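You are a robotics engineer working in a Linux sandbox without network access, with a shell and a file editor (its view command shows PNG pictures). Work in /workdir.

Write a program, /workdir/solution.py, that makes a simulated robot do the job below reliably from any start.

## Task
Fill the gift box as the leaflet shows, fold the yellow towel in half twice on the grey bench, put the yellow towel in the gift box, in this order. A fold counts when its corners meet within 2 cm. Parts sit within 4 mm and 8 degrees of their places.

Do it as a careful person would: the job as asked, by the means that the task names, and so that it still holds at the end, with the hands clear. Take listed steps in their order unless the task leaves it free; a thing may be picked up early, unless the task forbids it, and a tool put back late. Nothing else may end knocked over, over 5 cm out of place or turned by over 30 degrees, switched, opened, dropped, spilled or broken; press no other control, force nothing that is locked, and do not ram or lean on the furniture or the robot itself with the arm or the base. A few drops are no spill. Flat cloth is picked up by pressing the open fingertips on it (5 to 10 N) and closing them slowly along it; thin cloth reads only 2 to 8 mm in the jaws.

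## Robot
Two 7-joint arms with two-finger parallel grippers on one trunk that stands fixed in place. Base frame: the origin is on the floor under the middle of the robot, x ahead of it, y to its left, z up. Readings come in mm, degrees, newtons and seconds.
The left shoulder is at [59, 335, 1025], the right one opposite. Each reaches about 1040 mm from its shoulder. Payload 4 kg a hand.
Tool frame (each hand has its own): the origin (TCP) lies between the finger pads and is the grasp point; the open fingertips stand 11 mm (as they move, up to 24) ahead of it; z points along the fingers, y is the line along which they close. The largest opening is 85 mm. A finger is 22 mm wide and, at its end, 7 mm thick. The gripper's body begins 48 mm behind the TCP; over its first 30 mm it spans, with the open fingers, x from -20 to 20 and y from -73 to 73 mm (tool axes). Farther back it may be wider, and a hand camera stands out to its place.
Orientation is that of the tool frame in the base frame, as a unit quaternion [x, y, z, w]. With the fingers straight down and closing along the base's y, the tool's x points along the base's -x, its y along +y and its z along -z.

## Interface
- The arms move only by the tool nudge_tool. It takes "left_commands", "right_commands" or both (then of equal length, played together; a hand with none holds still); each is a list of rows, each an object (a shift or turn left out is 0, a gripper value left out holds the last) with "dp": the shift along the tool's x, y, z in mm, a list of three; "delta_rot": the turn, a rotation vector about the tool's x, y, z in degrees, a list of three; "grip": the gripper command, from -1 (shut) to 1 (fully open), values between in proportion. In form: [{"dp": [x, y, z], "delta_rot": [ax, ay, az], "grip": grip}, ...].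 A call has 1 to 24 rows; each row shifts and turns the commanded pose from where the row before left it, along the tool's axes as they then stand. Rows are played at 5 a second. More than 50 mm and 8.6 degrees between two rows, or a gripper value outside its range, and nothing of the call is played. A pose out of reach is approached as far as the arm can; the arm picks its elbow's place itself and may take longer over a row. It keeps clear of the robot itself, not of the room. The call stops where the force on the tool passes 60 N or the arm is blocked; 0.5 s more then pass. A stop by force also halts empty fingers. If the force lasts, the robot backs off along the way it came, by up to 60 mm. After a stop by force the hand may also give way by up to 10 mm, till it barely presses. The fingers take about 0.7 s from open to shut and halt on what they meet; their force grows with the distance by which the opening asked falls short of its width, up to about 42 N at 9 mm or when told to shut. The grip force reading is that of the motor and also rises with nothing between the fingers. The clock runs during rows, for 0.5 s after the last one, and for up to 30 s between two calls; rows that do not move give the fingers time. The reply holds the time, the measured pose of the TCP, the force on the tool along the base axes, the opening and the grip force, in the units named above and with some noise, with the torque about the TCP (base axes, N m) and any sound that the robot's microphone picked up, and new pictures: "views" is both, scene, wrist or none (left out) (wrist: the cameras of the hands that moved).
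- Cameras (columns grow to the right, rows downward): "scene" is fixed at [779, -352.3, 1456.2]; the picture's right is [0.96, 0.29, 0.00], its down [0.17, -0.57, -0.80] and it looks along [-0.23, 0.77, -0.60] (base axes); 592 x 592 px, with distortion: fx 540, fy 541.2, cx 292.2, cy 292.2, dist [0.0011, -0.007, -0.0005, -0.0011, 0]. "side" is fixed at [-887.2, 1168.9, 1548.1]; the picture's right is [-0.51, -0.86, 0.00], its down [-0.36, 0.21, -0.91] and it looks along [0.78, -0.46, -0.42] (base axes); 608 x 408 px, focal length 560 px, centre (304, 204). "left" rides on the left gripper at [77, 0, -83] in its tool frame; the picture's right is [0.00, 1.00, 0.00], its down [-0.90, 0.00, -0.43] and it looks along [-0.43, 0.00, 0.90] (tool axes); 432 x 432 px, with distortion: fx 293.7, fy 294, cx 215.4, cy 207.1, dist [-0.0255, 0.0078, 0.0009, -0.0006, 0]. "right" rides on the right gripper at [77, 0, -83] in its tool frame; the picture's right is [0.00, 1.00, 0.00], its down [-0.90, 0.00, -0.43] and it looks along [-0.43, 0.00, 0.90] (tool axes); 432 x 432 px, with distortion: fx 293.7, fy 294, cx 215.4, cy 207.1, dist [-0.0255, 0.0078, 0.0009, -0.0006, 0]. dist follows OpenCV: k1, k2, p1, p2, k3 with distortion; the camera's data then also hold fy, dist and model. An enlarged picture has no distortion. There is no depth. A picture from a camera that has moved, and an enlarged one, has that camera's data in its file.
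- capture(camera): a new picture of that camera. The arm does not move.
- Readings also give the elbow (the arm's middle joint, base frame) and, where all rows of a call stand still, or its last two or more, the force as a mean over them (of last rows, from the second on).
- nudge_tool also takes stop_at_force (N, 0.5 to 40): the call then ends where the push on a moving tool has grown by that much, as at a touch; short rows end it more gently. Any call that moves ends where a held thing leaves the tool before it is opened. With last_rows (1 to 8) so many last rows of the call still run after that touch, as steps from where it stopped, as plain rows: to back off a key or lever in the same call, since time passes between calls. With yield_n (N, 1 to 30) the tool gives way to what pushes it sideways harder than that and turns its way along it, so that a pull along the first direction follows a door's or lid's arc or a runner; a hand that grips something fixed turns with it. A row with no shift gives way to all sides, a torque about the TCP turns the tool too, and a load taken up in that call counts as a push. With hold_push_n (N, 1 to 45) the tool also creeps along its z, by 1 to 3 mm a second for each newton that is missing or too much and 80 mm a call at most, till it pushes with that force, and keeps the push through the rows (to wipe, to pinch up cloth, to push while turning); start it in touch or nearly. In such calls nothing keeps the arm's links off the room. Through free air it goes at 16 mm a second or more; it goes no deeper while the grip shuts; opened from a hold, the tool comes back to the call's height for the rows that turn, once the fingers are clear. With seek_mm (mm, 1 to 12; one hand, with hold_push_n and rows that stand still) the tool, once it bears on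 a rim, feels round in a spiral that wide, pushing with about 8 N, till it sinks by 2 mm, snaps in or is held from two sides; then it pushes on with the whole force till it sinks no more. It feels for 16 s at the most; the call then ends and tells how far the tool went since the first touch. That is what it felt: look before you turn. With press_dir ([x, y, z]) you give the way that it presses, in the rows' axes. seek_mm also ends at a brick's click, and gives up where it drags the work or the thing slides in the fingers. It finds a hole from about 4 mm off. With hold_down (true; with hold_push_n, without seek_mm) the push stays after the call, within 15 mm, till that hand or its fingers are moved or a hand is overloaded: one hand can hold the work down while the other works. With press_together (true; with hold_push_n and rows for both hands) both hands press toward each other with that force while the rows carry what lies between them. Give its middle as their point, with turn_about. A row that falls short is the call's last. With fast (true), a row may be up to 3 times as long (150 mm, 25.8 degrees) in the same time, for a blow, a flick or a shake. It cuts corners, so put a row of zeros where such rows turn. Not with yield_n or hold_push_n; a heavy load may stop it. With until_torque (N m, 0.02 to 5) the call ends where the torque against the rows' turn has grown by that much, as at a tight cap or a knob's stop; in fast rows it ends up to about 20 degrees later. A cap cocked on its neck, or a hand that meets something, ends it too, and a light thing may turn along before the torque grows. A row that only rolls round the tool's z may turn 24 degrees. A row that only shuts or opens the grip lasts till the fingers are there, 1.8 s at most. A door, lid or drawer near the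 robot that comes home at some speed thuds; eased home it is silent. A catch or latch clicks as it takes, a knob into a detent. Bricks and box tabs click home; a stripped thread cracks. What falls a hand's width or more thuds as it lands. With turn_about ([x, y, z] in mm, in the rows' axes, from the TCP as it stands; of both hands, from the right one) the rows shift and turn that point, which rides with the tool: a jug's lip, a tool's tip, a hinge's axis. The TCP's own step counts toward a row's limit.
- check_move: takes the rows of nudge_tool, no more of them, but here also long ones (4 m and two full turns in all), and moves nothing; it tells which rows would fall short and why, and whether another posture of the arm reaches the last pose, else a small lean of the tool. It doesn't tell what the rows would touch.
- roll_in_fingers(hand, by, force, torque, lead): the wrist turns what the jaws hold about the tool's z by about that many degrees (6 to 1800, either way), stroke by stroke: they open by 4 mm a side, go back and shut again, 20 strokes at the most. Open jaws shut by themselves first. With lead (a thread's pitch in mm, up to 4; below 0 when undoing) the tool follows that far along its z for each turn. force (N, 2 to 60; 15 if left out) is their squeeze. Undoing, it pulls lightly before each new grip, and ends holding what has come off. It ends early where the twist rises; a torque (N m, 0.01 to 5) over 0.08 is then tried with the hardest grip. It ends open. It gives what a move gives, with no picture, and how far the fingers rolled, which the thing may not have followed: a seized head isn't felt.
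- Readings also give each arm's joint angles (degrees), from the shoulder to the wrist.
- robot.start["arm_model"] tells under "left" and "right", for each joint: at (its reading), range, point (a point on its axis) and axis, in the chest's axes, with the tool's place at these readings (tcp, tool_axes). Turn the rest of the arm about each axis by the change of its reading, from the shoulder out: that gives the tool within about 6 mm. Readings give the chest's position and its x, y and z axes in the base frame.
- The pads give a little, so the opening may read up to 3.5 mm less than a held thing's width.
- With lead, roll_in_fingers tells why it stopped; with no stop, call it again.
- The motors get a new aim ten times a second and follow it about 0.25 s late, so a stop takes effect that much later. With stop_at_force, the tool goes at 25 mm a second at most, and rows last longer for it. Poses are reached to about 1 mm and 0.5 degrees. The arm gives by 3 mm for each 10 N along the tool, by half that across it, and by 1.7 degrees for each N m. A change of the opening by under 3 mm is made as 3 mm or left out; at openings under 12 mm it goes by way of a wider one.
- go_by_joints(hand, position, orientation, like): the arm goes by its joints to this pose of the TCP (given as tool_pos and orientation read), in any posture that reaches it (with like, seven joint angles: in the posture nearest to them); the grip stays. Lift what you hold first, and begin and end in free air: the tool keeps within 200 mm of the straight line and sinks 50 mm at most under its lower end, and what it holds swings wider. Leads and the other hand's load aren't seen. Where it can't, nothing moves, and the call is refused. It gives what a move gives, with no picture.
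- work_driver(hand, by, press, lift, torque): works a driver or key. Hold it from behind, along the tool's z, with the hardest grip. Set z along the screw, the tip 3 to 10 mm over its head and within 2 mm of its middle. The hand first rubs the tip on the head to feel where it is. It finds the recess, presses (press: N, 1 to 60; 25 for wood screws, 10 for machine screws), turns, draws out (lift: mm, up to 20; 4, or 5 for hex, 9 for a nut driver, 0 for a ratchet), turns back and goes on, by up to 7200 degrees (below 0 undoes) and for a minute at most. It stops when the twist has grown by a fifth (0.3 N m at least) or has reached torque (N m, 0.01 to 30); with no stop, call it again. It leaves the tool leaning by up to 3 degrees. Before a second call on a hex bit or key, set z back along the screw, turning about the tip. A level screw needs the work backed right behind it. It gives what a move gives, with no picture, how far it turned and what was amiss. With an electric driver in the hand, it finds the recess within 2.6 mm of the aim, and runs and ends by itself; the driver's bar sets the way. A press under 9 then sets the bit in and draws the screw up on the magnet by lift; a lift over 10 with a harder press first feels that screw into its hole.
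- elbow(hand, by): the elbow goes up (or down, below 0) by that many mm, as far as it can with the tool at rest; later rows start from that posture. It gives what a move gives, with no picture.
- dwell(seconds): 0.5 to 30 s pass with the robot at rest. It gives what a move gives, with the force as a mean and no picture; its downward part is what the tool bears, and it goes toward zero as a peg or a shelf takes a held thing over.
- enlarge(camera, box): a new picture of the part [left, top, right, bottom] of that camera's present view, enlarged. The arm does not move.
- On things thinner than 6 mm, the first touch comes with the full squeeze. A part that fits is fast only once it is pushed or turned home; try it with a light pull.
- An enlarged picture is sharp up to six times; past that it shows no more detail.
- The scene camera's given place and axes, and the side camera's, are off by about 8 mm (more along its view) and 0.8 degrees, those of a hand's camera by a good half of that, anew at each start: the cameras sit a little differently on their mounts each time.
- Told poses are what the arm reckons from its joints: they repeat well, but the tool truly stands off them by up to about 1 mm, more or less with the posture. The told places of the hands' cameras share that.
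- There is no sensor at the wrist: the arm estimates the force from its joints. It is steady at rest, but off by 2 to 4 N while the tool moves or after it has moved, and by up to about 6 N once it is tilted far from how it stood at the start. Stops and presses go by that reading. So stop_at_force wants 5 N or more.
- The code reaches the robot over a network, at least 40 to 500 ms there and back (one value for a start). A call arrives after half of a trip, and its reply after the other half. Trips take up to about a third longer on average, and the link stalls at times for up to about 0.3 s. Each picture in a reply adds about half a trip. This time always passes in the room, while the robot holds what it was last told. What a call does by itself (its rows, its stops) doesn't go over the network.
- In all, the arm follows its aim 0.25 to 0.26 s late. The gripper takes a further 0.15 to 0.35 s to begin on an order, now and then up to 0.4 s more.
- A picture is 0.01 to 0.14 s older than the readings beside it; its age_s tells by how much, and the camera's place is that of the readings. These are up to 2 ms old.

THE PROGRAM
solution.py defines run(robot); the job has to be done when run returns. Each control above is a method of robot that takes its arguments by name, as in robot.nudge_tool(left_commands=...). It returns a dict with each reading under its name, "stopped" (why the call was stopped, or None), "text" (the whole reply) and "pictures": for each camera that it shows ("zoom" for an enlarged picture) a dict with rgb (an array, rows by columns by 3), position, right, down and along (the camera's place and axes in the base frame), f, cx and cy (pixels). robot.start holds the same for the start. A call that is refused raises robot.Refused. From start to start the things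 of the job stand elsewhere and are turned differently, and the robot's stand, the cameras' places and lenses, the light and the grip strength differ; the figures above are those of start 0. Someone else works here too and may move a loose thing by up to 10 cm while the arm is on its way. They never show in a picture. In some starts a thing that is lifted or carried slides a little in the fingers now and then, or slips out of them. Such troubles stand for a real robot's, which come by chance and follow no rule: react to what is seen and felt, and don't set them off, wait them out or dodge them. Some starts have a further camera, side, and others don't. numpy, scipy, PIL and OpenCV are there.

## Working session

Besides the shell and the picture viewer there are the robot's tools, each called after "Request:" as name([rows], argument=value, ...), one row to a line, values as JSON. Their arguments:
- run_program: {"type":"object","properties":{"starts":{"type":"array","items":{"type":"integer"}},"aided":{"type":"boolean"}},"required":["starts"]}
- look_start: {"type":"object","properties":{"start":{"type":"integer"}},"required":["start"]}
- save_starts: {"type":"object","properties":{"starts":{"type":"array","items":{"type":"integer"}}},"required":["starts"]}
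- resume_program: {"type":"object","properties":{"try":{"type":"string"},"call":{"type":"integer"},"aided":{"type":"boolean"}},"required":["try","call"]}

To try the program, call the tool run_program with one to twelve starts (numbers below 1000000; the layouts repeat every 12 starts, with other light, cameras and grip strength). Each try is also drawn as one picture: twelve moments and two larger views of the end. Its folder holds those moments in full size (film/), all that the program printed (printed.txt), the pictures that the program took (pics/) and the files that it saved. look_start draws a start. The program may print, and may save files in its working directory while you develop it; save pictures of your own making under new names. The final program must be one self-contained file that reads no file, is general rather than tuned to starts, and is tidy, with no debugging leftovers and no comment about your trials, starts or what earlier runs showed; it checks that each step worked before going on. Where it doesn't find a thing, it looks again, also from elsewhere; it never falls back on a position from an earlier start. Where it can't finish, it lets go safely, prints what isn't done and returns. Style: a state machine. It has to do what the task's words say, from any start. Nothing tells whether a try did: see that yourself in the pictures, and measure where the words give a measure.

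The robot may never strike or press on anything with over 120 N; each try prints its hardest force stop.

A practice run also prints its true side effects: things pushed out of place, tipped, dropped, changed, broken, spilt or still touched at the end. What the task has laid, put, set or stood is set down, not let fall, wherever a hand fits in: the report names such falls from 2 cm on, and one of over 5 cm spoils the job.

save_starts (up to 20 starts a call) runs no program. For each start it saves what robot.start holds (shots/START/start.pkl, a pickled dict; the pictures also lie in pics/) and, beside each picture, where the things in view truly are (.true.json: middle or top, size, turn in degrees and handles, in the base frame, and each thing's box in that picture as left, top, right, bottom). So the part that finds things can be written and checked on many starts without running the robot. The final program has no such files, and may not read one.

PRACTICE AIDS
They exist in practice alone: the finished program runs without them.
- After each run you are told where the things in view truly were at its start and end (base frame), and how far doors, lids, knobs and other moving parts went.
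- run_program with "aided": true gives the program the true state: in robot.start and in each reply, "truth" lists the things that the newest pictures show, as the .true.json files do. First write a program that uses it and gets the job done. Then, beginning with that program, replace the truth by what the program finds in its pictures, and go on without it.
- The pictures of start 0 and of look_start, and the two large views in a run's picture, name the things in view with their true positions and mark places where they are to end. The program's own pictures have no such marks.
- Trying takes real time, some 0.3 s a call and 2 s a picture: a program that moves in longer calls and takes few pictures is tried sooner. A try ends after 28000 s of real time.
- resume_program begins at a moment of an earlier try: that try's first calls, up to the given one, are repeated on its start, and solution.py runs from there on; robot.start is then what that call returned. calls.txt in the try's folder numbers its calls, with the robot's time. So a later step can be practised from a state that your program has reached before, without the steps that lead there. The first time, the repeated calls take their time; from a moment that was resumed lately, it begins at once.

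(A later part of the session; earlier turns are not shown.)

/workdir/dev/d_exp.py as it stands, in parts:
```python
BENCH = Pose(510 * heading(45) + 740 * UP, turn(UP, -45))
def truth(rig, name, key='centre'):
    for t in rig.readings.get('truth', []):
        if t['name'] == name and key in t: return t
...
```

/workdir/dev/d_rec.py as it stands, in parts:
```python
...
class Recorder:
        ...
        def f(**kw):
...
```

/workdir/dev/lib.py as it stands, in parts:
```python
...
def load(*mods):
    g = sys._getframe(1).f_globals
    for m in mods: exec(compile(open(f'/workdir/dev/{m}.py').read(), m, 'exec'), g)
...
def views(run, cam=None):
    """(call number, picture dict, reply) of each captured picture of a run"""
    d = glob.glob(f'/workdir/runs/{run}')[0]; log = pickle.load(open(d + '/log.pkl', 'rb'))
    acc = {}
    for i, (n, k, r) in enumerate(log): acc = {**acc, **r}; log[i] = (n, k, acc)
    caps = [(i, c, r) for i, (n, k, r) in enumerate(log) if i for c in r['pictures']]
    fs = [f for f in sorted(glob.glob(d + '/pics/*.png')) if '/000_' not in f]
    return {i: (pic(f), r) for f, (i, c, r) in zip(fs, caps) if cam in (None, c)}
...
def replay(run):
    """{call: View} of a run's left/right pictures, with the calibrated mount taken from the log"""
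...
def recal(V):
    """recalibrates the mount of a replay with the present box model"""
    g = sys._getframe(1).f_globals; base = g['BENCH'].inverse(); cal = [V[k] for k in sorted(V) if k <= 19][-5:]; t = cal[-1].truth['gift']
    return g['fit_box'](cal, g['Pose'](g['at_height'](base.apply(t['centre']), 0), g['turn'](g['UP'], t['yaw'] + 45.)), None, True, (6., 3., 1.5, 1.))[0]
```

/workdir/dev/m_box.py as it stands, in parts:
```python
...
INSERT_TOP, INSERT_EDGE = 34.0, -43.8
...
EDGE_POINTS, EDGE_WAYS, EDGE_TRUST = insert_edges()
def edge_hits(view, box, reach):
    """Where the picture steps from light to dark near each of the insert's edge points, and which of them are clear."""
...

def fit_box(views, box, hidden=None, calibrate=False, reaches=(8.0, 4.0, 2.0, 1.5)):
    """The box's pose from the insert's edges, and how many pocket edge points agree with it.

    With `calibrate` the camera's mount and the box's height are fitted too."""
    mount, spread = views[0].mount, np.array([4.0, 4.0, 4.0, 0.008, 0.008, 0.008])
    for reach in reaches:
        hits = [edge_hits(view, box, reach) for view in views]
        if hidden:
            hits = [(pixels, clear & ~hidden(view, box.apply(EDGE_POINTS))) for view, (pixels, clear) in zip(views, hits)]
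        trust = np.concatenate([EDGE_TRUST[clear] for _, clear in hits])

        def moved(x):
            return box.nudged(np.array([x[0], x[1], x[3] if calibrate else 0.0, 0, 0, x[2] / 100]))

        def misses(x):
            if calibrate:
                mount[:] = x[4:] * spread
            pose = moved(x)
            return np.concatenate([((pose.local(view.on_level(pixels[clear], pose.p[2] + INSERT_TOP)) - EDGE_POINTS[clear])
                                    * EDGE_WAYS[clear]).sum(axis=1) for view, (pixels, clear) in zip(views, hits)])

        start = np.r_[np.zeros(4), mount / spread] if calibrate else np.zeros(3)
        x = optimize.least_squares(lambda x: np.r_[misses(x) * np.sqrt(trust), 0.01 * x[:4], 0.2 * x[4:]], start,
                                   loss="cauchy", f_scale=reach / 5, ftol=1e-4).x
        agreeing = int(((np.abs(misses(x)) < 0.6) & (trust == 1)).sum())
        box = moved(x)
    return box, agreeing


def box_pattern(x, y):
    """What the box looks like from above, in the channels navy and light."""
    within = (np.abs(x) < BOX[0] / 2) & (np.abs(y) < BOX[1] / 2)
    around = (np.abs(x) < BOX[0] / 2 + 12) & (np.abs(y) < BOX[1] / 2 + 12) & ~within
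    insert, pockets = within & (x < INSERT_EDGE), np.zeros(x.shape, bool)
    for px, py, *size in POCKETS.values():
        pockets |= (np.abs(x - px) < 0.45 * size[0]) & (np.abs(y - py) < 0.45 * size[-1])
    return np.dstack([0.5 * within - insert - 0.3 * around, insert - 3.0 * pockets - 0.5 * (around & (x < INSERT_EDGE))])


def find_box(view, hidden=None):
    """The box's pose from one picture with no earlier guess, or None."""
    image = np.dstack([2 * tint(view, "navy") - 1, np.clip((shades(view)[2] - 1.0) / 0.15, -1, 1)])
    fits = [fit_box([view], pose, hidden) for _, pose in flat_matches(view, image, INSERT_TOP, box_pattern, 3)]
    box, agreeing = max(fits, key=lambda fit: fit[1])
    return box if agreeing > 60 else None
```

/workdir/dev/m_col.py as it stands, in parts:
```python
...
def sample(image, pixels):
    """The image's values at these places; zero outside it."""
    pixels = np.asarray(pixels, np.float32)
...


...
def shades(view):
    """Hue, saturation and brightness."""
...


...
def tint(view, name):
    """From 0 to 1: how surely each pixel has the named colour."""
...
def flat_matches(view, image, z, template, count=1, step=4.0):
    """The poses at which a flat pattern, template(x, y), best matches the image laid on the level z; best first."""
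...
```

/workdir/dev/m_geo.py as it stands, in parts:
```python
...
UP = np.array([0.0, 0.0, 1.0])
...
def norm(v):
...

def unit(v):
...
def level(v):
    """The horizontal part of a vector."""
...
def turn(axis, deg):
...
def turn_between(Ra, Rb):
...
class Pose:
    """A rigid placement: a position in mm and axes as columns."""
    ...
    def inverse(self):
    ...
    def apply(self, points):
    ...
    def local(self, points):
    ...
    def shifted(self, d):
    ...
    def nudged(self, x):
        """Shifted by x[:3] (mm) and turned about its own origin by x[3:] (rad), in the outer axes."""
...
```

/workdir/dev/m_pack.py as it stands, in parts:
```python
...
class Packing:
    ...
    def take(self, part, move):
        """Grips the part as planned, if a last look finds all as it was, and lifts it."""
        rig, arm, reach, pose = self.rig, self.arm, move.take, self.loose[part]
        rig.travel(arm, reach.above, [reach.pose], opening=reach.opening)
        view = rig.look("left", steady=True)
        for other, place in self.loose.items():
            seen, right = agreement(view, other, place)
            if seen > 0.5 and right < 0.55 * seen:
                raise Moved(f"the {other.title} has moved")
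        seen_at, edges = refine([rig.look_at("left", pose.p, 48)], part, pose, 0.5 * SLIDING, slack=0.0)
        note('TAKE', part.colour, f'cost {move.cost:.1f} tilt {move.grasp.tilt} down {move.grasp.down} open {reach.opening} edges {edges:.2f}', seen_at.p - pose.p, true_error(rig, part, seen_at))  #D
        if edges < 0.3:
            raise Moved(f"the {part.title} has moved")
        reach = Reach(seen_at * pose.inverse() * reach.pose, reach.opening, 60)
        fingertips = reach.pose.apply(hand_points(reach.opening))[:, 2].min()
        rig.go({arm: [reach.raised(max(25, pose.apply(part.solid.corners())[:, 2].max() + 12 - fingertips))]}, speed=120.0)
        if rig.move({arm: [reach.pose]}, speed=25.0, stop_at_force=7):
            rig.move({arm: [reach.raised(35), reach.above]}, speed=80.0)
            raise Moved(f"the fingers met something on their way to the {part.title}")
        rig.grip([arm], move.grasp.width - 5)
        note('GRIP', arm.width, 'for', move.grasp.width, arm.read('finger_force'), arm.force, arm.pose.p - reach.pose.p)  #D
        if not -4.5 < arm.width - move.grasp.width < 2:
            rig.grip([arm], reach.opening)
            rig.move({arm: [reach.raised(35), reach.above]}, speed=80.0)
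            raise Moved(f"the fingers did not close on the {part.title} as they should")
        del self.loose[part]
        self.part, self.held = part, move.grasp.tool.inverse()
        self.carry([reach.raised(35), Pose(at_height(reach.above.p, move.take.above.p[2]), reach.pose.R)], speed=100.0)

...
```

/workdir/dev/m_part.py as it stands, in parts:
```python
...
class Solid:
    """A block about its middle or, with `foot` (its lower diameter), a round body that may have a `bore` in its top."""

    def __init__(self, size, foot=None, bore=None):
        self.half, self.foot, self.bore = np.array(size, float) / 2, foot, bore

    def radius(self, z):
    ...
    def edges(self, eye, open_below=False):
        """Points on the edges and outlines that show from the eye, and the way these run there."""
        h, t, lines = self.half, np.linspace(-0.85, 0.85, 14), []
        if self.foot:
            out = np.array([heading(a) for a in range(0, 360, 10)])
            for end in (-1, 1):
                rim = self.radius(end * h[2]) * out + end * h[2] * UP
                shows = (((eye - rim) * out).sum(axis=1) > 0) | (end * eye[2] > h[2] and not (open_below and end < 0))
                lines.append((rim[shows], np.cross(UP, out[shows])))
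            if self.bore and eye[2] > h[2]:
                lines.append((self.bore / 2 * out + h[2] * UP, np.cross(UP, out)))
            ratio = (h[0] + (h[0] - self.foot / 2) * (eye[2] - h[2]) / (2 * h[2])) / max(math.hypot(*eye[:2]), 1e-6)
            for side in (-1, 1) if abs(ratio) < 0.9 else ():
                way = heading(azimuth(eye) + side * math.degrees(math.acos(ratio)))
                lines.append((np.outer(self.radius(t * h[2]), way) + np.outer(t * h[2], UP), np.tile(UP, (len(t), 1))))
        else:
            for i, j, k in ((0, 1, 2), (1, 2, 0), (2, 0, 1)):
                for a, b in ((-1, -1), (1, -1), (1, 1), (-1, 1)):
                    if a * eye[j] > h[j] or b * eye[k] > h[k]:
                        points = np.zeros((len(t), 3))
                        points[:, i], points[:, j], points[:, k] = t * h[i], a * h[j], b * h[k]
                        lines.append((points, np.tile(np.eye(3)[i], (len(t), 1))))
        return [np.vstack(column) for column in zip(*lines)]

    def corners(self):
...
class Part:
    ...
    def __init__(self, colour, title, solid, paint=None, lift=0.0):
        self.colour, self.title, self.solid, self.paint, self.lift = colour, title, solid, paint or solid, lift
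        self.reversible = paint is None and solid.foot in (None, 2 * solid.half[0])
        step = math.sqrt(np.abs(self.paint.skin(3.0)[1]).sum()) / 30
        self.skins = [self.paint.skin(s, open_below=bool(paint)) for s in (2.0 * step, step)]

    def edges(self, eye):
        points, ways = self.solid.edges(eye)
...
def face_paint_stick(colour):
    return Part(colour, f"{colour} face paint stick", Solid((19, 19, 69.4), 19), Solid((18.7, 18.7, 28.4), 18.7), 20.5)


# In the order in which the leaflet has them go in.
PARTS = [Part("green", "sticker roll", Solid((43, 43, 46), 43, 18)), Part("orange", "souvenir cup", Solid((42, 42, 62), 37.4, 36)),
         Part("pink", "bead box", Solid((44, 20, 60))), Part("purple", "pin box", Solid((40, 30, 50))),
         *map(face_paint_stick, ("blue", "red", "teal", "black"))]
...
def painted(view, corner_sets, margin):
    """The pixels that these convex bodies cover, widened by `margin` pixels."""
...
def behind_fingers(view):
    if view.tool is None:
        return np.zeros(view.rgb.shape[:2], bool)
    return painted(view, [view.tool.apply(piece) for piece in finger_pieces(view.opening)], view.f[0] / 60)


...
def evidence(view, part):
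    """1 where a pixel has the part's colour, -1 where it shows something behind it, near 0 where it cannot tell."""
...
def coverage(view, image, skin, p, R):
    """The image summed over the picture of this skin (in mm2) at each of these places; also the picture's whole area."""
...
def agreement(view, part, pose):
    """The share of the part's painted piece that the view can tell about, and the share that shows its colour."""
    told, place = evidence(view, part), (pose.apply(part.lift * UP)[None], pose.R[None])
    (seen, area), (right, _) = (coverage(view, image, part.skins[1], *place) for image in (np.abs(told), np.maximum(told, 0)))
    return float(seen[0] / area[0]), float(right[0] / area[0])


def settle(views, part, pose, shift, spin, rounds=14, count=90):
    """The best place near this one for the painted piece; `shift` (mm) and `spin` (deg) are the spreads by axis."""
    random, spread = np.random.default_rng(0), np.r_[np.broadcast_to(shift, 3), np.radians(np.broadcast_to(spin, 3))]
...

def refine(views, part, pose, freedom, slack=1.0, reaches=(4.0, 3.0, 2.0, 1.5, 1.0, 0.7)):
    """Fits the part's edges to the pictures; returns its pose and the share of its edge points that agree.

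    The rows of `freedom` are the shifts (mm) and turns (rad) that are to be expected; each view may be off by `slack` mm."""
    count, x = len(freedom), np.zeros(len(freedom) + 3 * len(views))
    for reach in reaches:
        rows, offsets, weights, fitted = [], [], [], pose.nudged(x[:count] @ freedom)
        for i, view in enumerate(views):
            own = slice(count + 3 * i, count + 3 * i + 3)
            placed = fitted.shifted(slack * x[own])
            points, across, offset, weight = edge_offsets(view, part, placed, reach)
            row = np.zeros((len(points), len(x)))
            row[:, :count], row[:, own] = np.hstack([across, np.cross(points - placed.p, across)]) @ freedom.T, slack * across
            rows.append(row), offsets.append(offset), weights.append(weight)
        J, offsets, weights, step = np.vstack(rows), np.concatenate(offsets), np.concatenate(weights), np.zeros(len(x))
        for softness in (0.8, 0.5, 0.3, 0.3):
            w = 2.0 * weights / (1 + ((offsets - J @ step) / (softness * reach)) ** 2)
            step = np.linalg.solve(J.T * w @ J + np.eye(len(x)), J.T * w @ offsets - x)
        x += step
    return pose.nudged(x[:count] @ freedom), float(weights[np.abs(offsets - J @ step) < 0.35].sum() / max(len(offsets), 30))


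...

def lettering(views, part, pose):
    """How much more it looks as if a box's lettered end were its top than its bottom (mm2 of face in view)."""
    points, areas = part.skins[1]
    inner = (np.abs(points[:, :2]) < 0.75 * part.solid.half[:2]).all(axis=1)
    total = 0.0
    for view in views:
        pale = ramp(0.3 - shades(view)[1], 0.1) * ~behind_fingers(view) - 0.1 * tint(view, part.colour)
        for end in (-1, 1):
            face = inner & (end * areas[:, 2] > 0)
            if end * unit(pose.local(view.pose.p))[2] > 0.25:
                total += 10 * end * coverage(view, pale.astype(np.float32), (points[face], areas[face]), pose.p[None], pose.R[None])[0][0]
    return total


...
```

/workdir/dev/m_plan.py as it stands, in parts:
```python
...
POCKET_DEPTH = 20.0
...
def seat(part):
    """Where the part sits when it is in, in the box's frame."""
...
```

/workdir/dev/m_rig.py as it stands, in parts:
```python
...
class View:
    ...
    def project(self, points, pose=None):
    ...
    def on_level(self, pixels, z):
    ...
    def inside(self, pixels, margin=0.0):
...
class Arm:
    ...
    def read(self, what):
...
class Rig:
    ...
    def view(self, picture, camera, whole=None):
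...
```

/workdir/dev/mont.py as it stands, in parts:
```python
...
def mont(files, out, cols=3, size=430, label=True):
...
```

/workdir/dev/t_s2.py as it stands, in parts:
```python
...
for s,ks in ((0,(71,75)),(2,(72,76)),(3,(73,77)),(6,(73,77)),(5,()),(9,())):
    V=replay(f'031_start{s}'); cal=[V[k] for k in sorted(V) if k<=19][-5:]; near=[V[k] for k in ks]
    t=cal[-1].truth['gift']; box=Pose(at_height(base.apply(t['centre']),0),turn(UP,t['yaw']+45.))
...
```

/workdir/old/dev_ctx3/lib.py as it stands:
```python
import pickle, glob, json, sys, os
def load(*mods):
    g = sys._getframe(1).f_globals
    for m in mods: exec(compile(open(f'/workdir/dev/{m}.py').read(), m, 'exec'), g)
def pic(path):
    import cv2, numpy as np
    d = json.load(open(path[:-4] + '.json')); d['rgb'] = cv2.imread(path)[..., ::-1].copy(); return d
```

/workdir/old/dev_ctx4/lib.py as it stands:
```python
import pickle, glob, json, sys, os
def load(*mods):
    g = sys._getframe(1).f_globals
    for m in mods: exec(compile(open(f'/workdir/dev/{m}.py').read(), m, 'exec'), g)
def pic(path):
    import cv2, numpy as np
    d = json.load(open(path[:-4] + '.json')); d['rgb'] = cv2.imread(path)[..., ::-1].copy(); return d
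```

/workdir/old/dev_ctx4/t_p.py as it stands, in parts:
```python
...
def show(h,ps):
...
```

View /workdir/v/a.png

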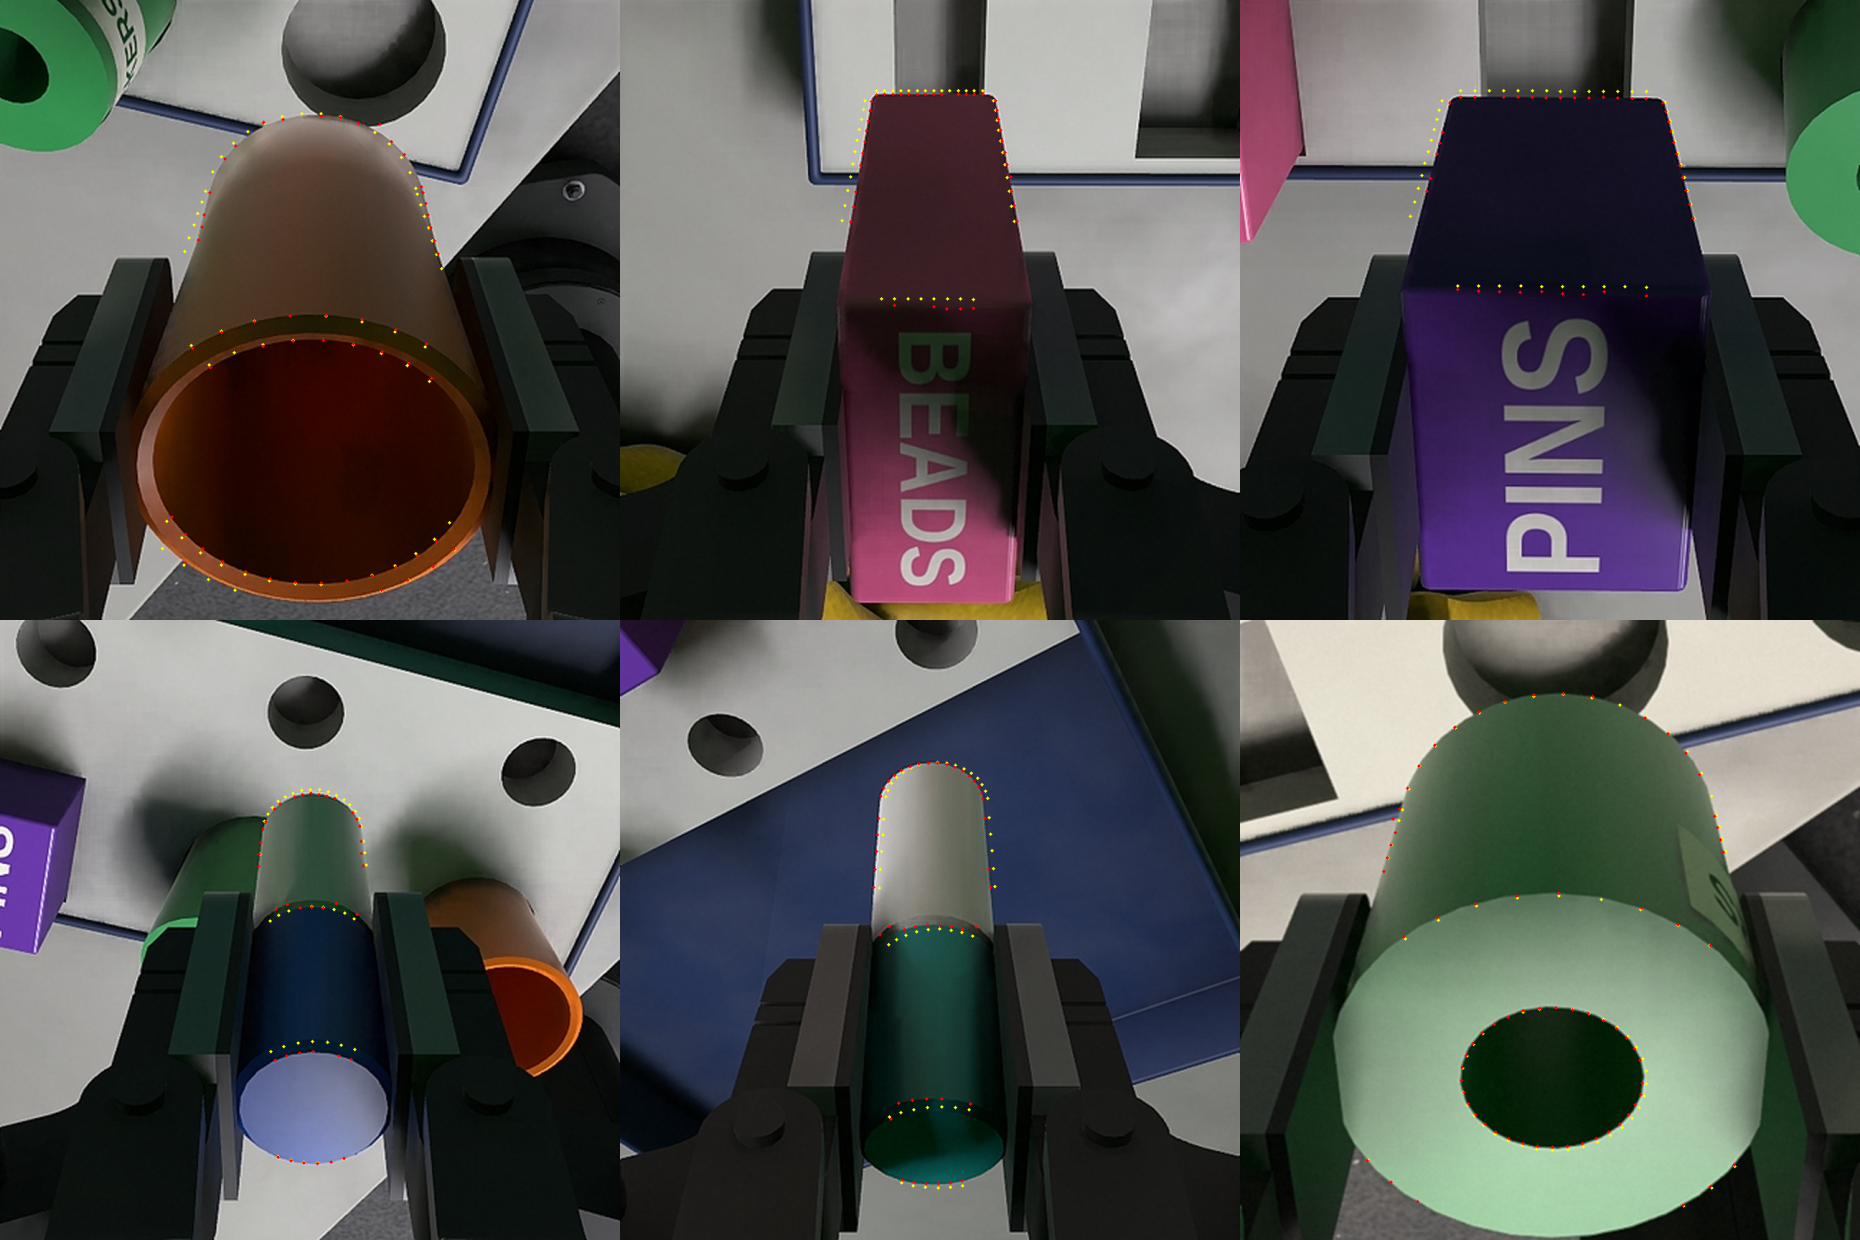

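```bash
cd /workdir/dev; python3 - <<'E'
s=open('m_part.py').read()
s=s.replace('''    def __init__(self, size, foot=None, bore=None):
        self.half, self.foot, self.bore = np.array(size, float) / 2, foot, bore''','''    def __init__(self, size, foot=None, bore=None, bevel=0.0):
        self.half, self.foot, self.bore, self.bevel = np.array(size, float) / 2, foot, bore, bevel''')
s=s.replace("rim = self.radius(end * h[2]) * out + end * h[2] * UP","rim = (self.radius(end * h[2]) - self.bevel) * out + end * (h[2] - self.bevel) * UP")
s=s.replace("t * h[i], a * h[j], b * h[k]","t * h[i], a * (h[j] - self.bevel), b * (h[k] - self.bevel)")
s=s.replace("Solid((19, 19, 69.4), 19), Solid((18.7, 18.7, 28.4), 18.7), 20.5)","Solid((19, 19, 70), 19, bevel=0.5), Solid((19, 19, 29), 19, bevel=0.5), 20.5)")
s=s.replace('Solid((42, 42, 62), 37.4, 36)','Solid((42, 42, 62), 37.4, 36, 0.3)').replace('Solid((44, 20, 60))','Solid((44, 20, 60), bevel=0.35)').replace('Solid((40, 30, 50))','Solid((40, 30, 50), bevel=0.35)')
s=s.replace("view.f[0] / 60)","view.f[0] / 130)")
s=s.replace('''def lettering(''','''def in_fingers(view, part, held):
    """How the part sits in the hand, given how it sat before; it may have slid or turned between the pads."""
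    tool = view.tool
    axes = np.kron(np.eye(2), tool.R.T)
    pose, edges = refine([view], part, tool * held, np.diag([0.6, 0.5, 0.6, 0.005, 0.01, 0.005]) @ axes, 0.0, (1.5, 1.0, 0.7))
    starts = [(tool * held).nudged(np.array([x, 0, z, 0, a, 0]) @ axes) for x in (-8, -4, 0, 4, 8) for z in (-12, -6, 0, 6, 12) for a in (-0.2, 0, 0.2)]
    slid, better = max((refine([view], part, start, np.diag([4.0, 0.5, 4.0, 0.005, 0.12, 0.005]) @ axes, 0.0, (3.0, 2.0, 1.2, 0.7))
                        for start in starts), key=lambda fit: fit[1]) if edges < 0.6 else (pose, edges)
    note('HOLD', f'{edges:.2f} {better:.2f}', (tool.inverse() * pose).p - held.p, (tool.inverse() * slid).p - held.p, turn_between(slid.R, (tool * held).R))  #D
    return tool.inverse() * (slid if better > max(edges + 0.15, 0.4) else pose)


def lettering(''')
open('m_part.py','w').write(s)
E
cat > t_h2.py <<'E'
from lib import *
import time
load('m_geo','m_kin','m_rig','d_exp','m_col','m_out','m_box','m_part','m_hand')
last=[]
note=lambda *a:last.append(a)
base=BENCH.inverse(); P={p.colour:p for p in PARTS}; rng=np.random.default_rng(1)
for s in map(int,sys.argv[1:]):
    V=replay(f'031_start{s}'); recal(V); c=None
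    for l in open(f'/workdir/runs/031_start{s}/log.txt'):
        w=l.split()
        if 'TAKE' in l: c=w[3]; first=True
        if 'HOLD' in l and first and 'tilt 90' not in l:
            first=False; v=V[int(w[0][1:])].whole; t=v.truth[c]; part=P[c]; true=Pose(base.apply(t['centre']),turn(UP,t['yaw']+45.)); held=v.tool.inverse()*true
            h=in_fingers(v,part,held); o=f"{s} {c} {last[-1][1]} {(h.p-held.p).round(1)} {turn_between(h.R,held.R):.1f} |"; t0=time.time()
            for d in ([2,0,0,0],[0,0,4,0],[-5,0,3,.1],[0,0,-10,0],[3,0,0,-.2],[0,0,0,.08]):
                g=in_fingers(v,part,h.nudged(np.array([*d[:3],0,d[3],0]))); f=-part.solid.half[2]*UP
                o+=f" {last[-1][1].replace('0.','.')} {norm(level(v.tool.R@(g.apply(f)-h.apply(f)))):.1f}/{turn_between(g.R,h.R):.0f},"
            print(o,f'{(time.time()-t0)/6:.1f}s')
E
python3 t_h2.py 6 > /tmp/a.txt & python3 t_h2.py 0 2 3; wait; cat /tmp/a.txt
```

```text
0 green 0.37 0.38 [ 0.3 -0.2  0.3] 0.1 | .11 .44 0.6/3, .19 .40 0.7/0, .12 .41 0.2/2, .13 .37 0.2/0, .05 .38 1.4/11, .18 .41 0.3/2, 1.5s
0 orange 0.32 0.51 [ 0.9 -0.7  0.5] 0.7 | .20 .55 0.2/0, .13 .56 0.2/0, .17 .52 0.7/0, .07 .55 0.2/0, .09 .55 0.2/0, .28 .53 0.2/0, 1.8s
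0 pink 0.52 0.70 [-1.2  0.1  1. ] 3.3 | .28 .72 0.2/0, .26 .71 0.2/4, .17 .74 0.0/0, .23 .71 0.1/0, .16 .71 0.1/4, .28 .72 0.1/0, 1.2s
2 green 0.64 0.64 [-0.3  0.1 -0.1] 0.0 | .45 .69 0.3/0, .10 .69 0.1/0, .11 .68 0.7/0, .03 .69 0.1/0, .18 .66 0.2/0, .29 .68 0.1/0, 1.7s
2 orange 0.31 0.46 [-0.2 -0.3 -1.7] 1.8 | .36 .46 1.4/0, .13 .47 0.4/0, .21 .45 0.5/0, .06 .45 0.6/1, .18 .43 0.5/1, .24 .48 3.2/18, 1.6s
2 pink 0.73 0.73 [-0.2  0.  -0.1] 0.2 | .52 .86 0.3/1, .49 .83 0.3/1, .30 .87 0.2/0, .20 .89 0.4/1, .40 .85 0.3/1, .45 .86 0.3/1, 1.3s
2 purple 0.42 0.58 [-2.8 -0.1  4.3] 0.5 | .09 .57 0.2/0, .25 .49 0.6/0, .15 .49 0.8/0, .07 .52 0.2/0, .04 .56 0.3/0, .33 .59 0.2/0, 1.3s
3 green 0.39 0.40 [ 0.1 -0.1  0. ] 0.1 | .14 .41 1.2/2, .22 .44 1.5/3, .17 .49 1.4/3, .10 .41 0.0/0, .07 .47 0.5/0, .16 .46 1.4/2, 1.8s
6 green 0.69 0.69 [ 0.3 -0.3  0.2] 0.2 | .55 .70 1.1/0, .18 .74 0.2/0, .13 .74 0.7/0, .05 .72 0.2/0, .16 .73 0.6/0, .28 .72 0.6/0, 1.6s
6 orange 0.60 0.60 [0.1 0.4 0.1] 0.1 | .37 .67 0.2/0, .15 .64 0.3/0, .18 .63 0.3/0, .12 .64 0.2/0, .07 .61 0.2/0, .28 .58 1.7/1, 1.7s
6 pink 0.63 0.63 [-0.1  0.5 -0.2] 0.1 | .32 .77 0.1/1, .39 .84 0.2/1, .21 .70 0.1/1, .35 .77 0.1/1, .13 .77 0.1/1, .44 .75 0.1/1, 1.3s
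6 purple 0.58 0.79 [-1.   0.3  0.9] 0.4 | .29 .71 0.1/0, .30 .78 0.1/0, .12 .72 0.1/0, .27 .76 0.1/0, .13 .77 0.0/0, .37 .73 0.1/0, 1.8s
6 blue 0.40 0.60 [ 4.6 -0.2 -6.2] 3.8 | .06 .55 0.1/0, .03 .59 0.3/0, .32 .58 0.2/0, .09 .59 0.4/1, .06 .61 0.1/0, .17 .60 0.1/0, 1.9s
6 red 0.25 0.49 [ 5.6 -0.2 -6.3] 3.8 | .21 .58 0.4/1, .07 .60 0.6/1, .26 .61 1.9/3, .08 .54 0.1/0, .07 .56 0.9/1, .30 .60 0.4/0, 1.8s
6 teal 0.17 0.70 [ 1.6 -0.7 -1.2] 1.1 | .21 .72 0.3/0, .42 .70 0.3/0, .09 .73 0.3/0, .14 .71 0.2/0, .09 .71 0.4/0, .37 .69 0.2/0, 1.8s
```

```bash
cd /workdir/dev; python3 - <<'E'
s=open('m_part.py').read()
a=s.index('def in_fingers('); b=s.index('def lettering(')
s=s[:a]+'''def in_fingers(view, part, pose, way):
    """The pose of the held part, which may have slid this way and turned between the pads."""
    closing, still = view.tool.R[:, 1], np.zeros(3)
    freedom = np.array([[*5.0 * way, *still], [*0.04 * np.cross(closing, pose.p - view.tool.p), *0.04 * closing],
                        [*0.4 * np.cross(closing, way), *still], [*0.5 * closing, *still]])
    fits = [refine([view], part, pose, freedom, 0.0, (3.0, 2.0, 1.2, 0.7), (slide, swing))
            for slide in (0, -1, 1, -2, 2, -3, 3) for swing in (0, -3, 3, -6, 6)]
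    fitted, edges = max(fits, key=lambda fit: fit[1] - 0.01 * norm(fit[0].p - pose.p) - 0.01 * turn_between(fit[0].R, pose.R))
    note('HOLD', f'{edges:.2f}', view.tool.R.T @ (fitted.p - pose.p), turn_between(fitted.R, pose.R))  #D
    return fitted if edges > 0.35 else pose


'''+s[b:]
s=s.replace("reaches=(4.0, 3.0, 2.0, 1.5, 1.0, 0.7)):","reaches=(4.0, 3.0, 2.0, 1.5, 1.0, 0.7), start=()):")
s=s.replace("count, x = len(freedom), np.zeros(len(freedom) + 3 * len(views))\n","count, x = len(freedom), np.zeros(len(freedom) + 3 * len(views))\n    x[:len(start)] = start\n")
open('m_part.py','w').write(s)
E
cat > t_h2.py <<'E'
from lib import *
import time
load('m_geo','m_kin','m_rig','d_exp','m_col','m_out','m_box','m_part','m_hand')
last=[]
note=lambda *a:last.append(a)
base=BENCH.inverse(); P={p.colour:p for p in PARTS}; rng=np.random.default_rng(1)
for s in map(int,sys.argv[1:]):
    V=replay(f'031_start{s}'); recal(V); c=None
    for l in open(f'/workdir/runs/031_start{s}/log.txt'):
        w=l.split()
        if 'TAKE' in l: c=w[3]; first=True
        if 'HOLD' in l and first and 'tilt 90' not in l:
            first=False; v=V[int(w[0][1:])]; t=v.truth[c]; part=P[c]; true=Pose(base.apply(t['centre']),turn(UP,t['yaw']+45.)); f=-part.solid.half[2]*UP
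            h=in_fingers(v,part,true,UP); o=f"{s} {c} {last[-1][1]} foot {(v.tool.R.T@(h.apply(f)-true.apply(f))).round(1)} {turn_between(h.R,true.R):.1f} |"; t0=time.time(); y=v.tool.R[:,1]; x=np.cross(y,UP)
            for d,way in (([0,4,0],UP),([0,-10,0],UP),([0,5,.15],UP),([0,0,-.2],UP),([4,0,0],x),([-7,0,.1],x)):
                st=h.nudged(np.r_[d[0]*x+d[1]*UP+d[2]*np.cross(y,h.p-v.tool.p),d[2]*y]); g=in_fingers(v,part,st,way)
                o+=f" {last[-1][1].replace('0.','.')} {norm(level(g.apply(f)-h.apply(f))):.1f}/{turn_between(g.R,h.R):.0f},"
            print(o,f'{(time.time()-t0)/6:.1f}s')
E
python3 t_h2.py 6 > /tmp/a.txt & python3 t_h2.py 0 2 3; wait; cat /tmp/a.txt
```

```text
0 green 0.75 foot [ 0.5 -0.   0.9] 0.5 | .74 0.1/0, .72 0.0/0, .71 0.8/0, .61 1.3/2, .76 0.0/0, .61 0.1/1, 0.8s
0 orange 0.63 foot [ 0.9 -0.   1. ] 0.7 | .71 0.2/0, .68 0.1/0, .67 0.7/0, .57 1.5/2, .65 0.2/0, .57 0.5/3, 0.7s
0 pink 0.89 foot [0.3 0.2 0.4] 0.3 | .84 0.1/0, .84 0.1/0, .83 0.6/0, .84 0.1/0, .88 0.0/0, .82 0.2/0, 0.7s
2 green 0.84 foot [-0.3  0.3 -0.4] 0.1 | .87 0.0/0, .84 0.0/0, .85 0.6/0, .85 0.7/1, .88 0.0/0, .69 0.2/1, 0.8s
2 orange 0.69 foot [-0.4 -0.2 -1.5] 0.5 | .65 0.4/0, .64 0.1/0, .20 6.8/9, .26 9.0/11, .68 0.1/1, .70 0.8/4, 0.8s
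2 pink 0.91 foot [ 0.3  0.  -0.7] 0.4 | .89 1.2/1, .90 1.3/1, .84 1.7/1, .80 1.2/1, .92 0.3/2, .70 0.7/0, 0.6s
2 purple 0.74 foot [-0.4  0.  -0.3] 0.3 | .75 0.0/0, .78 0.1/0, .62 0.4/0, .78 15.5/18, .76 0.0/0, .72 0.1/1, 0.7s
3 green 0.86 foot [-0.2 -0.2  0.3] 0.1 | .86 0.1/0, .88 0.1/0, .76 0.8/0, .72 0.7/1, .88 0.1/0, .75 0.1/1, 0.8s
6 green 0.78 foot [ 0.  -0.2  0.2] 0.2 | .79 0.1/0, .81 0.1/0, .77 0.8/0, .63 1.0/1, .85 0.2/0, .58 0.1/1, 0.7s
6 orange 0.68 foot [0.1 0.5 0. ] 0.0 | .70 0.2/0, .71 0.2/0, .53 1.4/1, .66 0.4/0, .69 0.2/0, .58 0.2/1, 0.7s
6 pink 0.88 foot [ 0.3  0.6 -1.2] 0.4 | .91 0.1/0, .88 0.2/0, .79 0.7/0, .84 0.3/1, .91 0.1/0, .86 0.2/0, 0.6s
6 purple 0.81 foot [-0.4  0.4 -0.1] 0.3 | .82 0.1/0, .85 0.1/0, .70 0.3/0, .73 0.6/1, .82 0.1/0, .79 0.2/1, 0.7s
6 blue 0.51 foot [-1.6 -0.2  3.3] 1.6 | .53 0.2/0, .55 0.4/0, .33 9.5/9, .48 1.0/1, .53 0.1/2, .50 0.1/4, 0.9s
6 red 0.44 foot [ 0.8 -0.3  0.5] 0.7 | .54 0.4/1, .48 0.1/0, .37 6.4/6, .49 0.8/1, .54 0.1/0, .55 0.1/1, 0.8s
6 teal 0.64 foot [ 0.2 -0.7  1.1] 0.1 | .63 0.1/0, .69 0.1/0, .45 6.8/6, .59 0.4/0, .66 0.1/0, .63 0.2/3, 0.8s
```

```bash
cd /workdir/dev; python3 - <<'E'
s=open('m_box.py').read()
a=s.index('def fit_box('); b=s.index('def box_pattern(')
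s=s[:a]+'''def fit_box(views, box, in_view, calibrate=False, reaches=(8.0, 4.0, 2.0, 1.2)):
    """The box's pose from the insert's edges, the share of the edge points in view that agree with it, and their number.

    in_view(view, box) tells which edge points show. With `calibrate` the camera's mount and the box's height are fitted too."""
    mount, spread = views[0].mount, np.array([4.0, 4.0, 4.0, 0.008, 0.008, 0.008])
    for reach in reaches:
        shown = [in_view(view, box) for view in views]
        hits = [(pixels, clear & shows) for shows, (pixels, clear) in zip(shown, (edge_hits(view, box, reach) for view in views))]
        trust = np.concatenate([EDGE_TRUST[clear] for _, clear in hits])

        def moved(x):
            return box.nudged(np.array([x[0], x[1], x[3] if calibrate else 0.0, 0, 0, x[2] / 100]))

        def misses(x):
            if calibrate:
                mount[:] = x[4:] * spread
            pose = moved(x)
            return np.concatenate([((pose.local(view.on_level(pixels[clear], pose.p[2] + INSERT_TOP)) - EDGE_POINTS[clear])
                                    * EDGE_WAYS[clear]).sum(axis=1) for view, (pixels, clear) in zip(views, hits)])

        start = np.r_[np.zeros(4), mount / spread] if calibrate else np.zeros(3)
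        x = optimize.least_squares(lambda x: np.r_[misses(x) * np.sqrt(trust), 0.01 * x[:4], 0.2 * x[4:]], start,
                                   loss="cauchy", f_scale=reach / 5, ftol=1e-4).x
        agreeing = int((np.abs(misses(x)) < np.where(trust == 1, 0.6, 1.2)).sum())
        box = moved(x)
    return box, agreeing / max(np.sum(shown), 1), int(np.sum(shown))


'''+s[b:]
a=s.index('def find_box(')
s=s[:a]+'''def find_box(view, in_view):
    """The box's pose from one picture with no earlier guess, or None."""
    image = np.dstack([2 * tint(view, "navy") - 1, np.clip((shades(view)[2] - 1.0) / 0.15, -1, 1)])
    fits = [fit_box([view], pose, in_view, reaches=(10.0, 8.0, 4.0, 2.0, 1.5)) for _, pose in flat_matches(view, image, INSERT_TOP, box_pattern, 3)]
    note('FINDBOX', [(round(f[1], 2), f[2]) for f in fits])  #D
    box, share, count = max(fits, key=lambda fit: fit[1] * fit[2])
    return box if share > 0.35 and count > 90 else None
'''
open('m_box.py','w').write(s)
s=open('m_part.py').read()
s=s.replace('''        self.skins = [self.paint.skin(s, open_below=bool(paint)) for s in (2.0 * step, step)]
''','''        self.skins = [self.paint.skin(s, open_below=bool(paint)) for s in (2.0 * step, step)]
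        self.sides = [column[np.abs(unit(self.skins[1][1])[:, 2]) < 0.5] for column in self.skins[1]]
''')
s=s.replace('''    """The share of the part's painted piece that the view can tell about, and the share that shows its colour."""
    told, place = evidence(view, part), (pose.apply(part.lift * UP)[None], pose.R[None])
    (seen, area), (right, _) = (coverage(view, image, part.skins[1], *place) for image in (np.abs(told), np.maximum(told, 0)))
    return float(seen[0] / area[0]), float(right[0] / area[0])''','''    """The share of the part's painted piece that the view can tell about, and the share that shows its colour.

    The flat end of a black cap mirrors the light and tells nothing."""
    told, place = evidence(view, part), (pose.apply(part.lift * UP)[None], pose.R[None])
    skin = part.sides if part.colour == "black" else part.skins[1]
    seen, right = (coverage(view, image, skin, *place)[0][0] for image in (np.abs(told), np.maximum(told, 0)))
    area = coverage(view, told, part.skins[1], *place)[1][0]
    return float(seen / area), float(right / area)''')
open('m_part.py','w').write(s)
s=open('lib.py').read()
s=s.replace(", None, True, (6.",", lambda v, b: v.inside(v.project(b.apply(g['EDGE_POINTS'])), 6) & ~g['sample'](g['behind_fingers'](v).astype('f'), v.project(b.apply(g['EDGE_POINTS']))[None])[0].astype(bool), True, (6.")
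open('lib.py','w').write(s)
E
cat > t_h3.py <<'E'
from lib import *
import time
load('m_geo','m_kin','m_rig','d_exp','m_col','m_out','m_box','m_part','m_hand','m_plan')
last=[]
note=lambda *a:last.append(a)
base=BENCH.inverse(); P={p.colour:p for p in PARTS}
tp=lambda t:Pose(base.apply(t['centre']),turn(UP,t['yaw']+45.))
for s in map(int,sys.argv[1:]):
    V=replay(f'031_start{s}'); recal(V); seated=[]; out=[]; pres=[]
    def inview(v,box):
        px=v.project(box.apply(EDGE_POINTS))
        bodies=[(box*seat(p)).apply(np.maximum(p.solid.corners(),[-99,-99,POCKET_DEPTH-p.solid.half[2]])*[1.04,1.04,1]) for p in seated]
        m=behind_fingers(v)|painted(v,bodies,1)
        if c: m|=painted(v,[tp(v.truth[c]).apply(P[c].solid.corners())],5)
        return v.inside(px,6)&(sample(m.astype('f'),px[None])[0]<.1)
    for l in open(f'/workdir/runs/031_start{s}/log.txt'):
        w=l.split()
        if 'TAKE' in l or 'has moved' in l and 'box' not in l:
            c=w[3]; v=V[int(w[0][1:])]; v=v.whole or v; o=''
            for p in PARTS:
                t=v.truth.get(p.colour)
                if t and t['tilt']<3 and p not in seated:
                    a,b=agreement(v,p,tp(t)); a2,b2=agreement(v,p,tp(t).shifted([25,-15,0]))
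                    if a>.3: o+=f" {p.colour[:3]} {a:.1f}:{b/a:.2f}/{b2/(a2+.01):.1f}"
            pres.append(o)
        if ' IN ' in l: seated.append(P[c])
        if 'SEEBOX' in l:
            v=V[int(w[0][1:])]; t=v.truth['gift']; b0=tp(t); b0.p[2]=0; b,sh,n=fit_box([v],b0,inview)
            bad=[fit_box([v],b0.nudged(np.array([*d[:2],0,0,0,d[2]])),inview)[1] for d in ([20,0,0],[0,25,0],[0,67,0],[-55,0,0],[40,40,.2],[-30,60,-.1])]
            out.append(f"{sh:.2f}/{n} {(b.p-b0.p)[:2].round(1)} bad {max(bad):.2f}")
    print(s,' | '.join(out)); print('\n'.join(pres))
    c=None; v=V[max(V)]; v=v.whole or v; b=find_box(v,inview); print('final',len(seated),last[-1],b and (b.p-tp(v.truth['gift']).p).round(1))
E
python3 t_h3.py 6 > /tmp/a.txt & python3 t_h3.py 0 2 3; wait; cat /tmp/a.txt
```

```text
0 0.92/240 [-0.7  1.5] bad 0.19 | 0.70/182 [-0.7  1.3] bad 0.14 | 0.93/167 [-1.   1.4] bad 0.74 | 0.62/96 [-0.8  1.2] bad 0.19 | 1.00/140 [-0.5  1.6] bad 0.25 | 0.64/118 [-0.4  1.3] bad 0.19
 ora 0.3:0.88/0.2 pin 0.6:0.97/0.6 blu 0.9:0.89/0.0 tea 1.0:0.87/0.0
 ora 0.6:0.83/0.3 pin 1.0:0.95/0.4 blu 1.0:0.96/0.0 tea 0.5:0.71/0.0
 pin 0.9:0.91/0.0 bla 0.7:0.87/0.0
 blu 1.0:0.81/0.0

final 3 ('FINDBOX', [(np.float64(0.61), 172), (np.float64(0.1), 176), (np.float64(0.11), 144)]) [ -1.5   2.3 -18. ]
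2 0.90/167 [-0.1 -0.1] bad 0.35 | 0.77/159 [-0.   0.1] bad 0.49 | 0.99/76 [-0.8  0.4] bad 0.34 | 0.94/78 [-0.6  0.6] bad 0.44 | 0.88/136 [ 0.3 -0.3] bad 0.39 | 0.83/122 [ 0.1 -0.2] bad 0.43 | 0.83/109 [-0.  -0.5] bad 0.58 | 0.46/39 [-0.5 -0.5] bad 0.30
 blu 1.0:0.98/0.2 tea 1.0:0.96/0.5
 ora 0.8:0.85/0.2 pin 0.4:0.59/0.1 blu 0.9:0.94/0.0
 ora 0.7:0.91/0.3 pin 0.5:0.47/0.2 blu 0.9:0.94/0.0 tea 0.9:0.94/0.0
 pin 1.0:0.99/0.3 tea 1.0:0.95/0.4 bla 0.7:0.88/0.0
 tea 0.6:0.93/0.1
final 3 ('FINDBOX', [(np.float64(0.86), 176), (np.float64(0.15), 190), (np.float64(0.06), 181)]) [ -0.1  -0.8 -18. ]
3 0.89/238 [-0.6  0.5] bad 0.19 | 0.75/176 [-0.5  0.3] bad 0.16
 pin 0.8:0.97/0.0 pur 0.6:0.91/0.2 blu 1.0:0.93/0.0 red 1.0:0.94/0.1 tea 1.0:0.94/0.0
 ora 0.7:0.87/0.3 pin 0.4:0.83/0.5 pur 0.5:0.75/0.2 bla 0.5:0.71/0.1
 ora 0.7:0.89/0.3 pin 0.3:0.83/0.5 pur 0.5:0.72/0.2 bla 0.5:0.72/0.1
 ora 0.7:0.87/0.3 pin 0.6:0.90/0.5 pur 0.6:0.87/0.3 blu 1.0:0.90/0.0 bla 0.4:0.64/0.0
final 1 ('FINDBOX', [(np.float64(0.97), 256), (np.float64(0.05), 190), (np.float64(0.13), 229)]) [ -0.6   0.6 -18. ]
6 0.99/149 [-0.8 -0.1] bad 0.59 | 0.74/127 [-1.1  0.3] bad 0.51 | 0.75/146 [0.1 0.4] bad 0.24 | 0.88/78 [0.1 0.3] bad 0.88 | 0.99/143 [0.3 0.4] bad 0.47 | 0.85/120 [0.6 0.1] bad 0.44 | 0.81/137 [0.2 0.2] bad 0.49 | 0.65/105 [0.4 0.1] bad 0.48 | 1.00/140 [0.3 0.3] bad 0.94 | 0.98/84 [0.3 0. ] bad 0.91 | 0.99/81 [0.  0.4] bad 0.28 | 0.87/31 [ 0.2 -0.3] bad 0.53 | 0.90/92 [0.3 0.2] bad 0.55 | 0.87/71 [0.  0.4] bad 0.35

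 ora 0.8:0.85/0.3 pin 0.6:0.86/0.0 blu 1.0:0.96/0.0 tea 0.9:0.85/0.0
 ora 0.8:0.92/0.3 pin 0.8:0.91/0.0 tea 0.7:0.70/0.0
 pin 0.9:0.94/0.0 tea 0.8:0.82/0.1
 red 0.4:0.94/0.0 tea 0.9:0.93/0.0 bla 0.6:0.84/0.2
 blu 1.0:0.93/0.0 tea 0.5:0.86/0.0
 red 1.0:0.90/0.0 tea 0.9:0.90/0.0
 tea 0.7:0.78/0.0
 bla 0.4:0.61/0.0
 bla 0.4:0.61/0.0
final 7 ('FINDBOX', [(np.float64(0.83), 84), (np.float64(0.06), 84), (np.float64(0.11), 80)]) None
```

```bash
cd /workdir; ls v | head -40; ls runs | head -20; python3 - <<'E'
import json,glob
for f in sorted(glob.glob('shots/0/pics/*.true.json'))[:1]:
    d=json.load(open(f)); print(d.keys())
    for t in d['things']: print({k:v for k,v in t.items() if k not in('box',)})
E
```

```text
a.png
b.png
002_start0
003_start0
004_start0
004_start1
004_start10
004_start2
004_start3
004_start4
004_start5
004_start9
005_start0
005_start1
005_start10
005_start11
005_start3
005_start9
006_start0
006_start1
006_start10
006_start11
dict_keys(['time_s', 'things'])
{'name': 'gift box', 'centre': [738.0, 257.0, 758.0], 'size': [290.0, 270.0, 36.0], 'yaw': 33.0, 'tilt': 0, 'foot_top_z': [740.0, 776.0]}
{'name': 'orange souvenir cup', 'centre': [350.0, 728.0, 780.0], 'size': [42.0, 41.0, 62.0], 'yaw': -128.0, 'tilt': 0, 'foot_top_z': [749.0, 811.0]}
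{'name': 'green sticker roll', 'centre': [271.0, 662.0, 772.0], 'size': [43.0, 43.0, 46.0], 'yaw': -164.0, 'tilt': 0, 'foot_top_z': [749.0, 795.0]}
{'name': 'purple pin box', 'centre': [140.0, 599.0, 755.0], 'size': [40.0, 30.0, 50.0], 'yaw': -57.0, 'tilt': 90, 'foot_top_z': [740.0, 770.0]}
{'name': 'pink bead box', 'centre': [412.0, 661.0, 770.0], 'size': [44.0, 20.0, 60.0], 'yaw': -128.0, 'tilt': 0, 'foot_top_z': [740.0, 800.0]}
{'name': 'red face paint stick', 'centre': [474.0, 711.0, 749.0], 'size': [19.0, 19.0, 70.0], 'yaw': 45.0, 'tilt': 90, 'foot_top_z': [736.0, 762.0]}
{'name': 'blue face paint stick', 'centre': [225.0, 592.0, 784.0], 'size': [19.0, 19.0, 70.0], 'yaw': 169.0, 'tilt': 0, 'foot_top_z': [749.0, 819.0]}
{'name': 'black face paint stick', 'centre': [307.0, 552.0, 775.0], 'size': [19.0, 19.0, 70.0], 'yaw': -155.0, 'tilt': 0, 'foot_top_z': [740.0, 810.0]}
{'name': 'teal face paint stick', 'centre': [289.0, 747.0, 784.0], 'size': [19.0, 19.0, 70.0], 'yaw': -62.0, 'tilt': 0, 'foot_top_z': [749.0, 819.0]}
{'name': 'yellow towel', 'centre': [533.0, 498.0, 769.0], 'corners': [[490.0, 398.0, 751.0], [619.0, 561.0, 750.0], [575.0, 604.0, 756.0], [445.0, 489.0, 768.0]], 'top_z': 819.0, 'own_corners': [[469.0, 410.0, 744.0], [542.0, 488.0, 742.0], [575.0, 604.0, 756.0], [504.0, 439.0, 800.0]], 'lies_open': 0.16}
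{'name': 'grey bench', 'top': [912.0, 361.0, 740.0], 'size': [1800.0, 780.0], 'yaw': -45.0}
{'name': 'gift box', 'top': [779.0, 284.0, 744.0], 'size': [182.0, 260.0], 'yaw': 33.0}
{'name': 'keepsake board', 'centre': [308.0, 689.0, 751.0], 'size': [130.0, 270.0, 23.0], 'yaw': -45.0, 'tilt': 0, 'foot_top_z': [740.0, 763.0]}
```

```bash
cd /workdir/dev; cat > t_l.py <<'E'
from lib import *
load('m_geo','m_kin','m_rig','d_exp'); from mont import mont
ims=[]
for d in sorted(glob.glob('/workdir/runs/00[2-5]_*')):
    for f in sorted(glob.glob(d+'/pics/*zoom*.png'))[:3]: ims.append(f)
print(len(ims),ims[:12])
mont([cv2.imread(f) for f in ims[:6]],'/workdir/v/a.png',3,590)
E
python3 t_l.py
```

```text
21 ['/workdir/runs/002_start0/pics/001_zoom.png', '/workdir/runs/002_start0/pics/002_zoom.png', '/workdir/runs/002_start0/pics/003_zoom.png', '/workdir/runs/005_start0/pics/009_zoom.png', '/workdir/runs/005_start0/pics/015_zoom.png', '/workdir/runs/005_start0/pics/024_zoom.png', '/workdir/runs/005_start1/pics/009_zoom.png', '/workdir/runs/005_start1/pics/015_zoom.png', '/workdir/runs/005_start1/pics/025_zoom.png', '/workdir/runs/005_start10/pics/009_zoom.png', '/workdir/runs/005_start10/pics/015_zoom.png', '/workdir/runs/005_start10/pics/025_zoom.png']
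```

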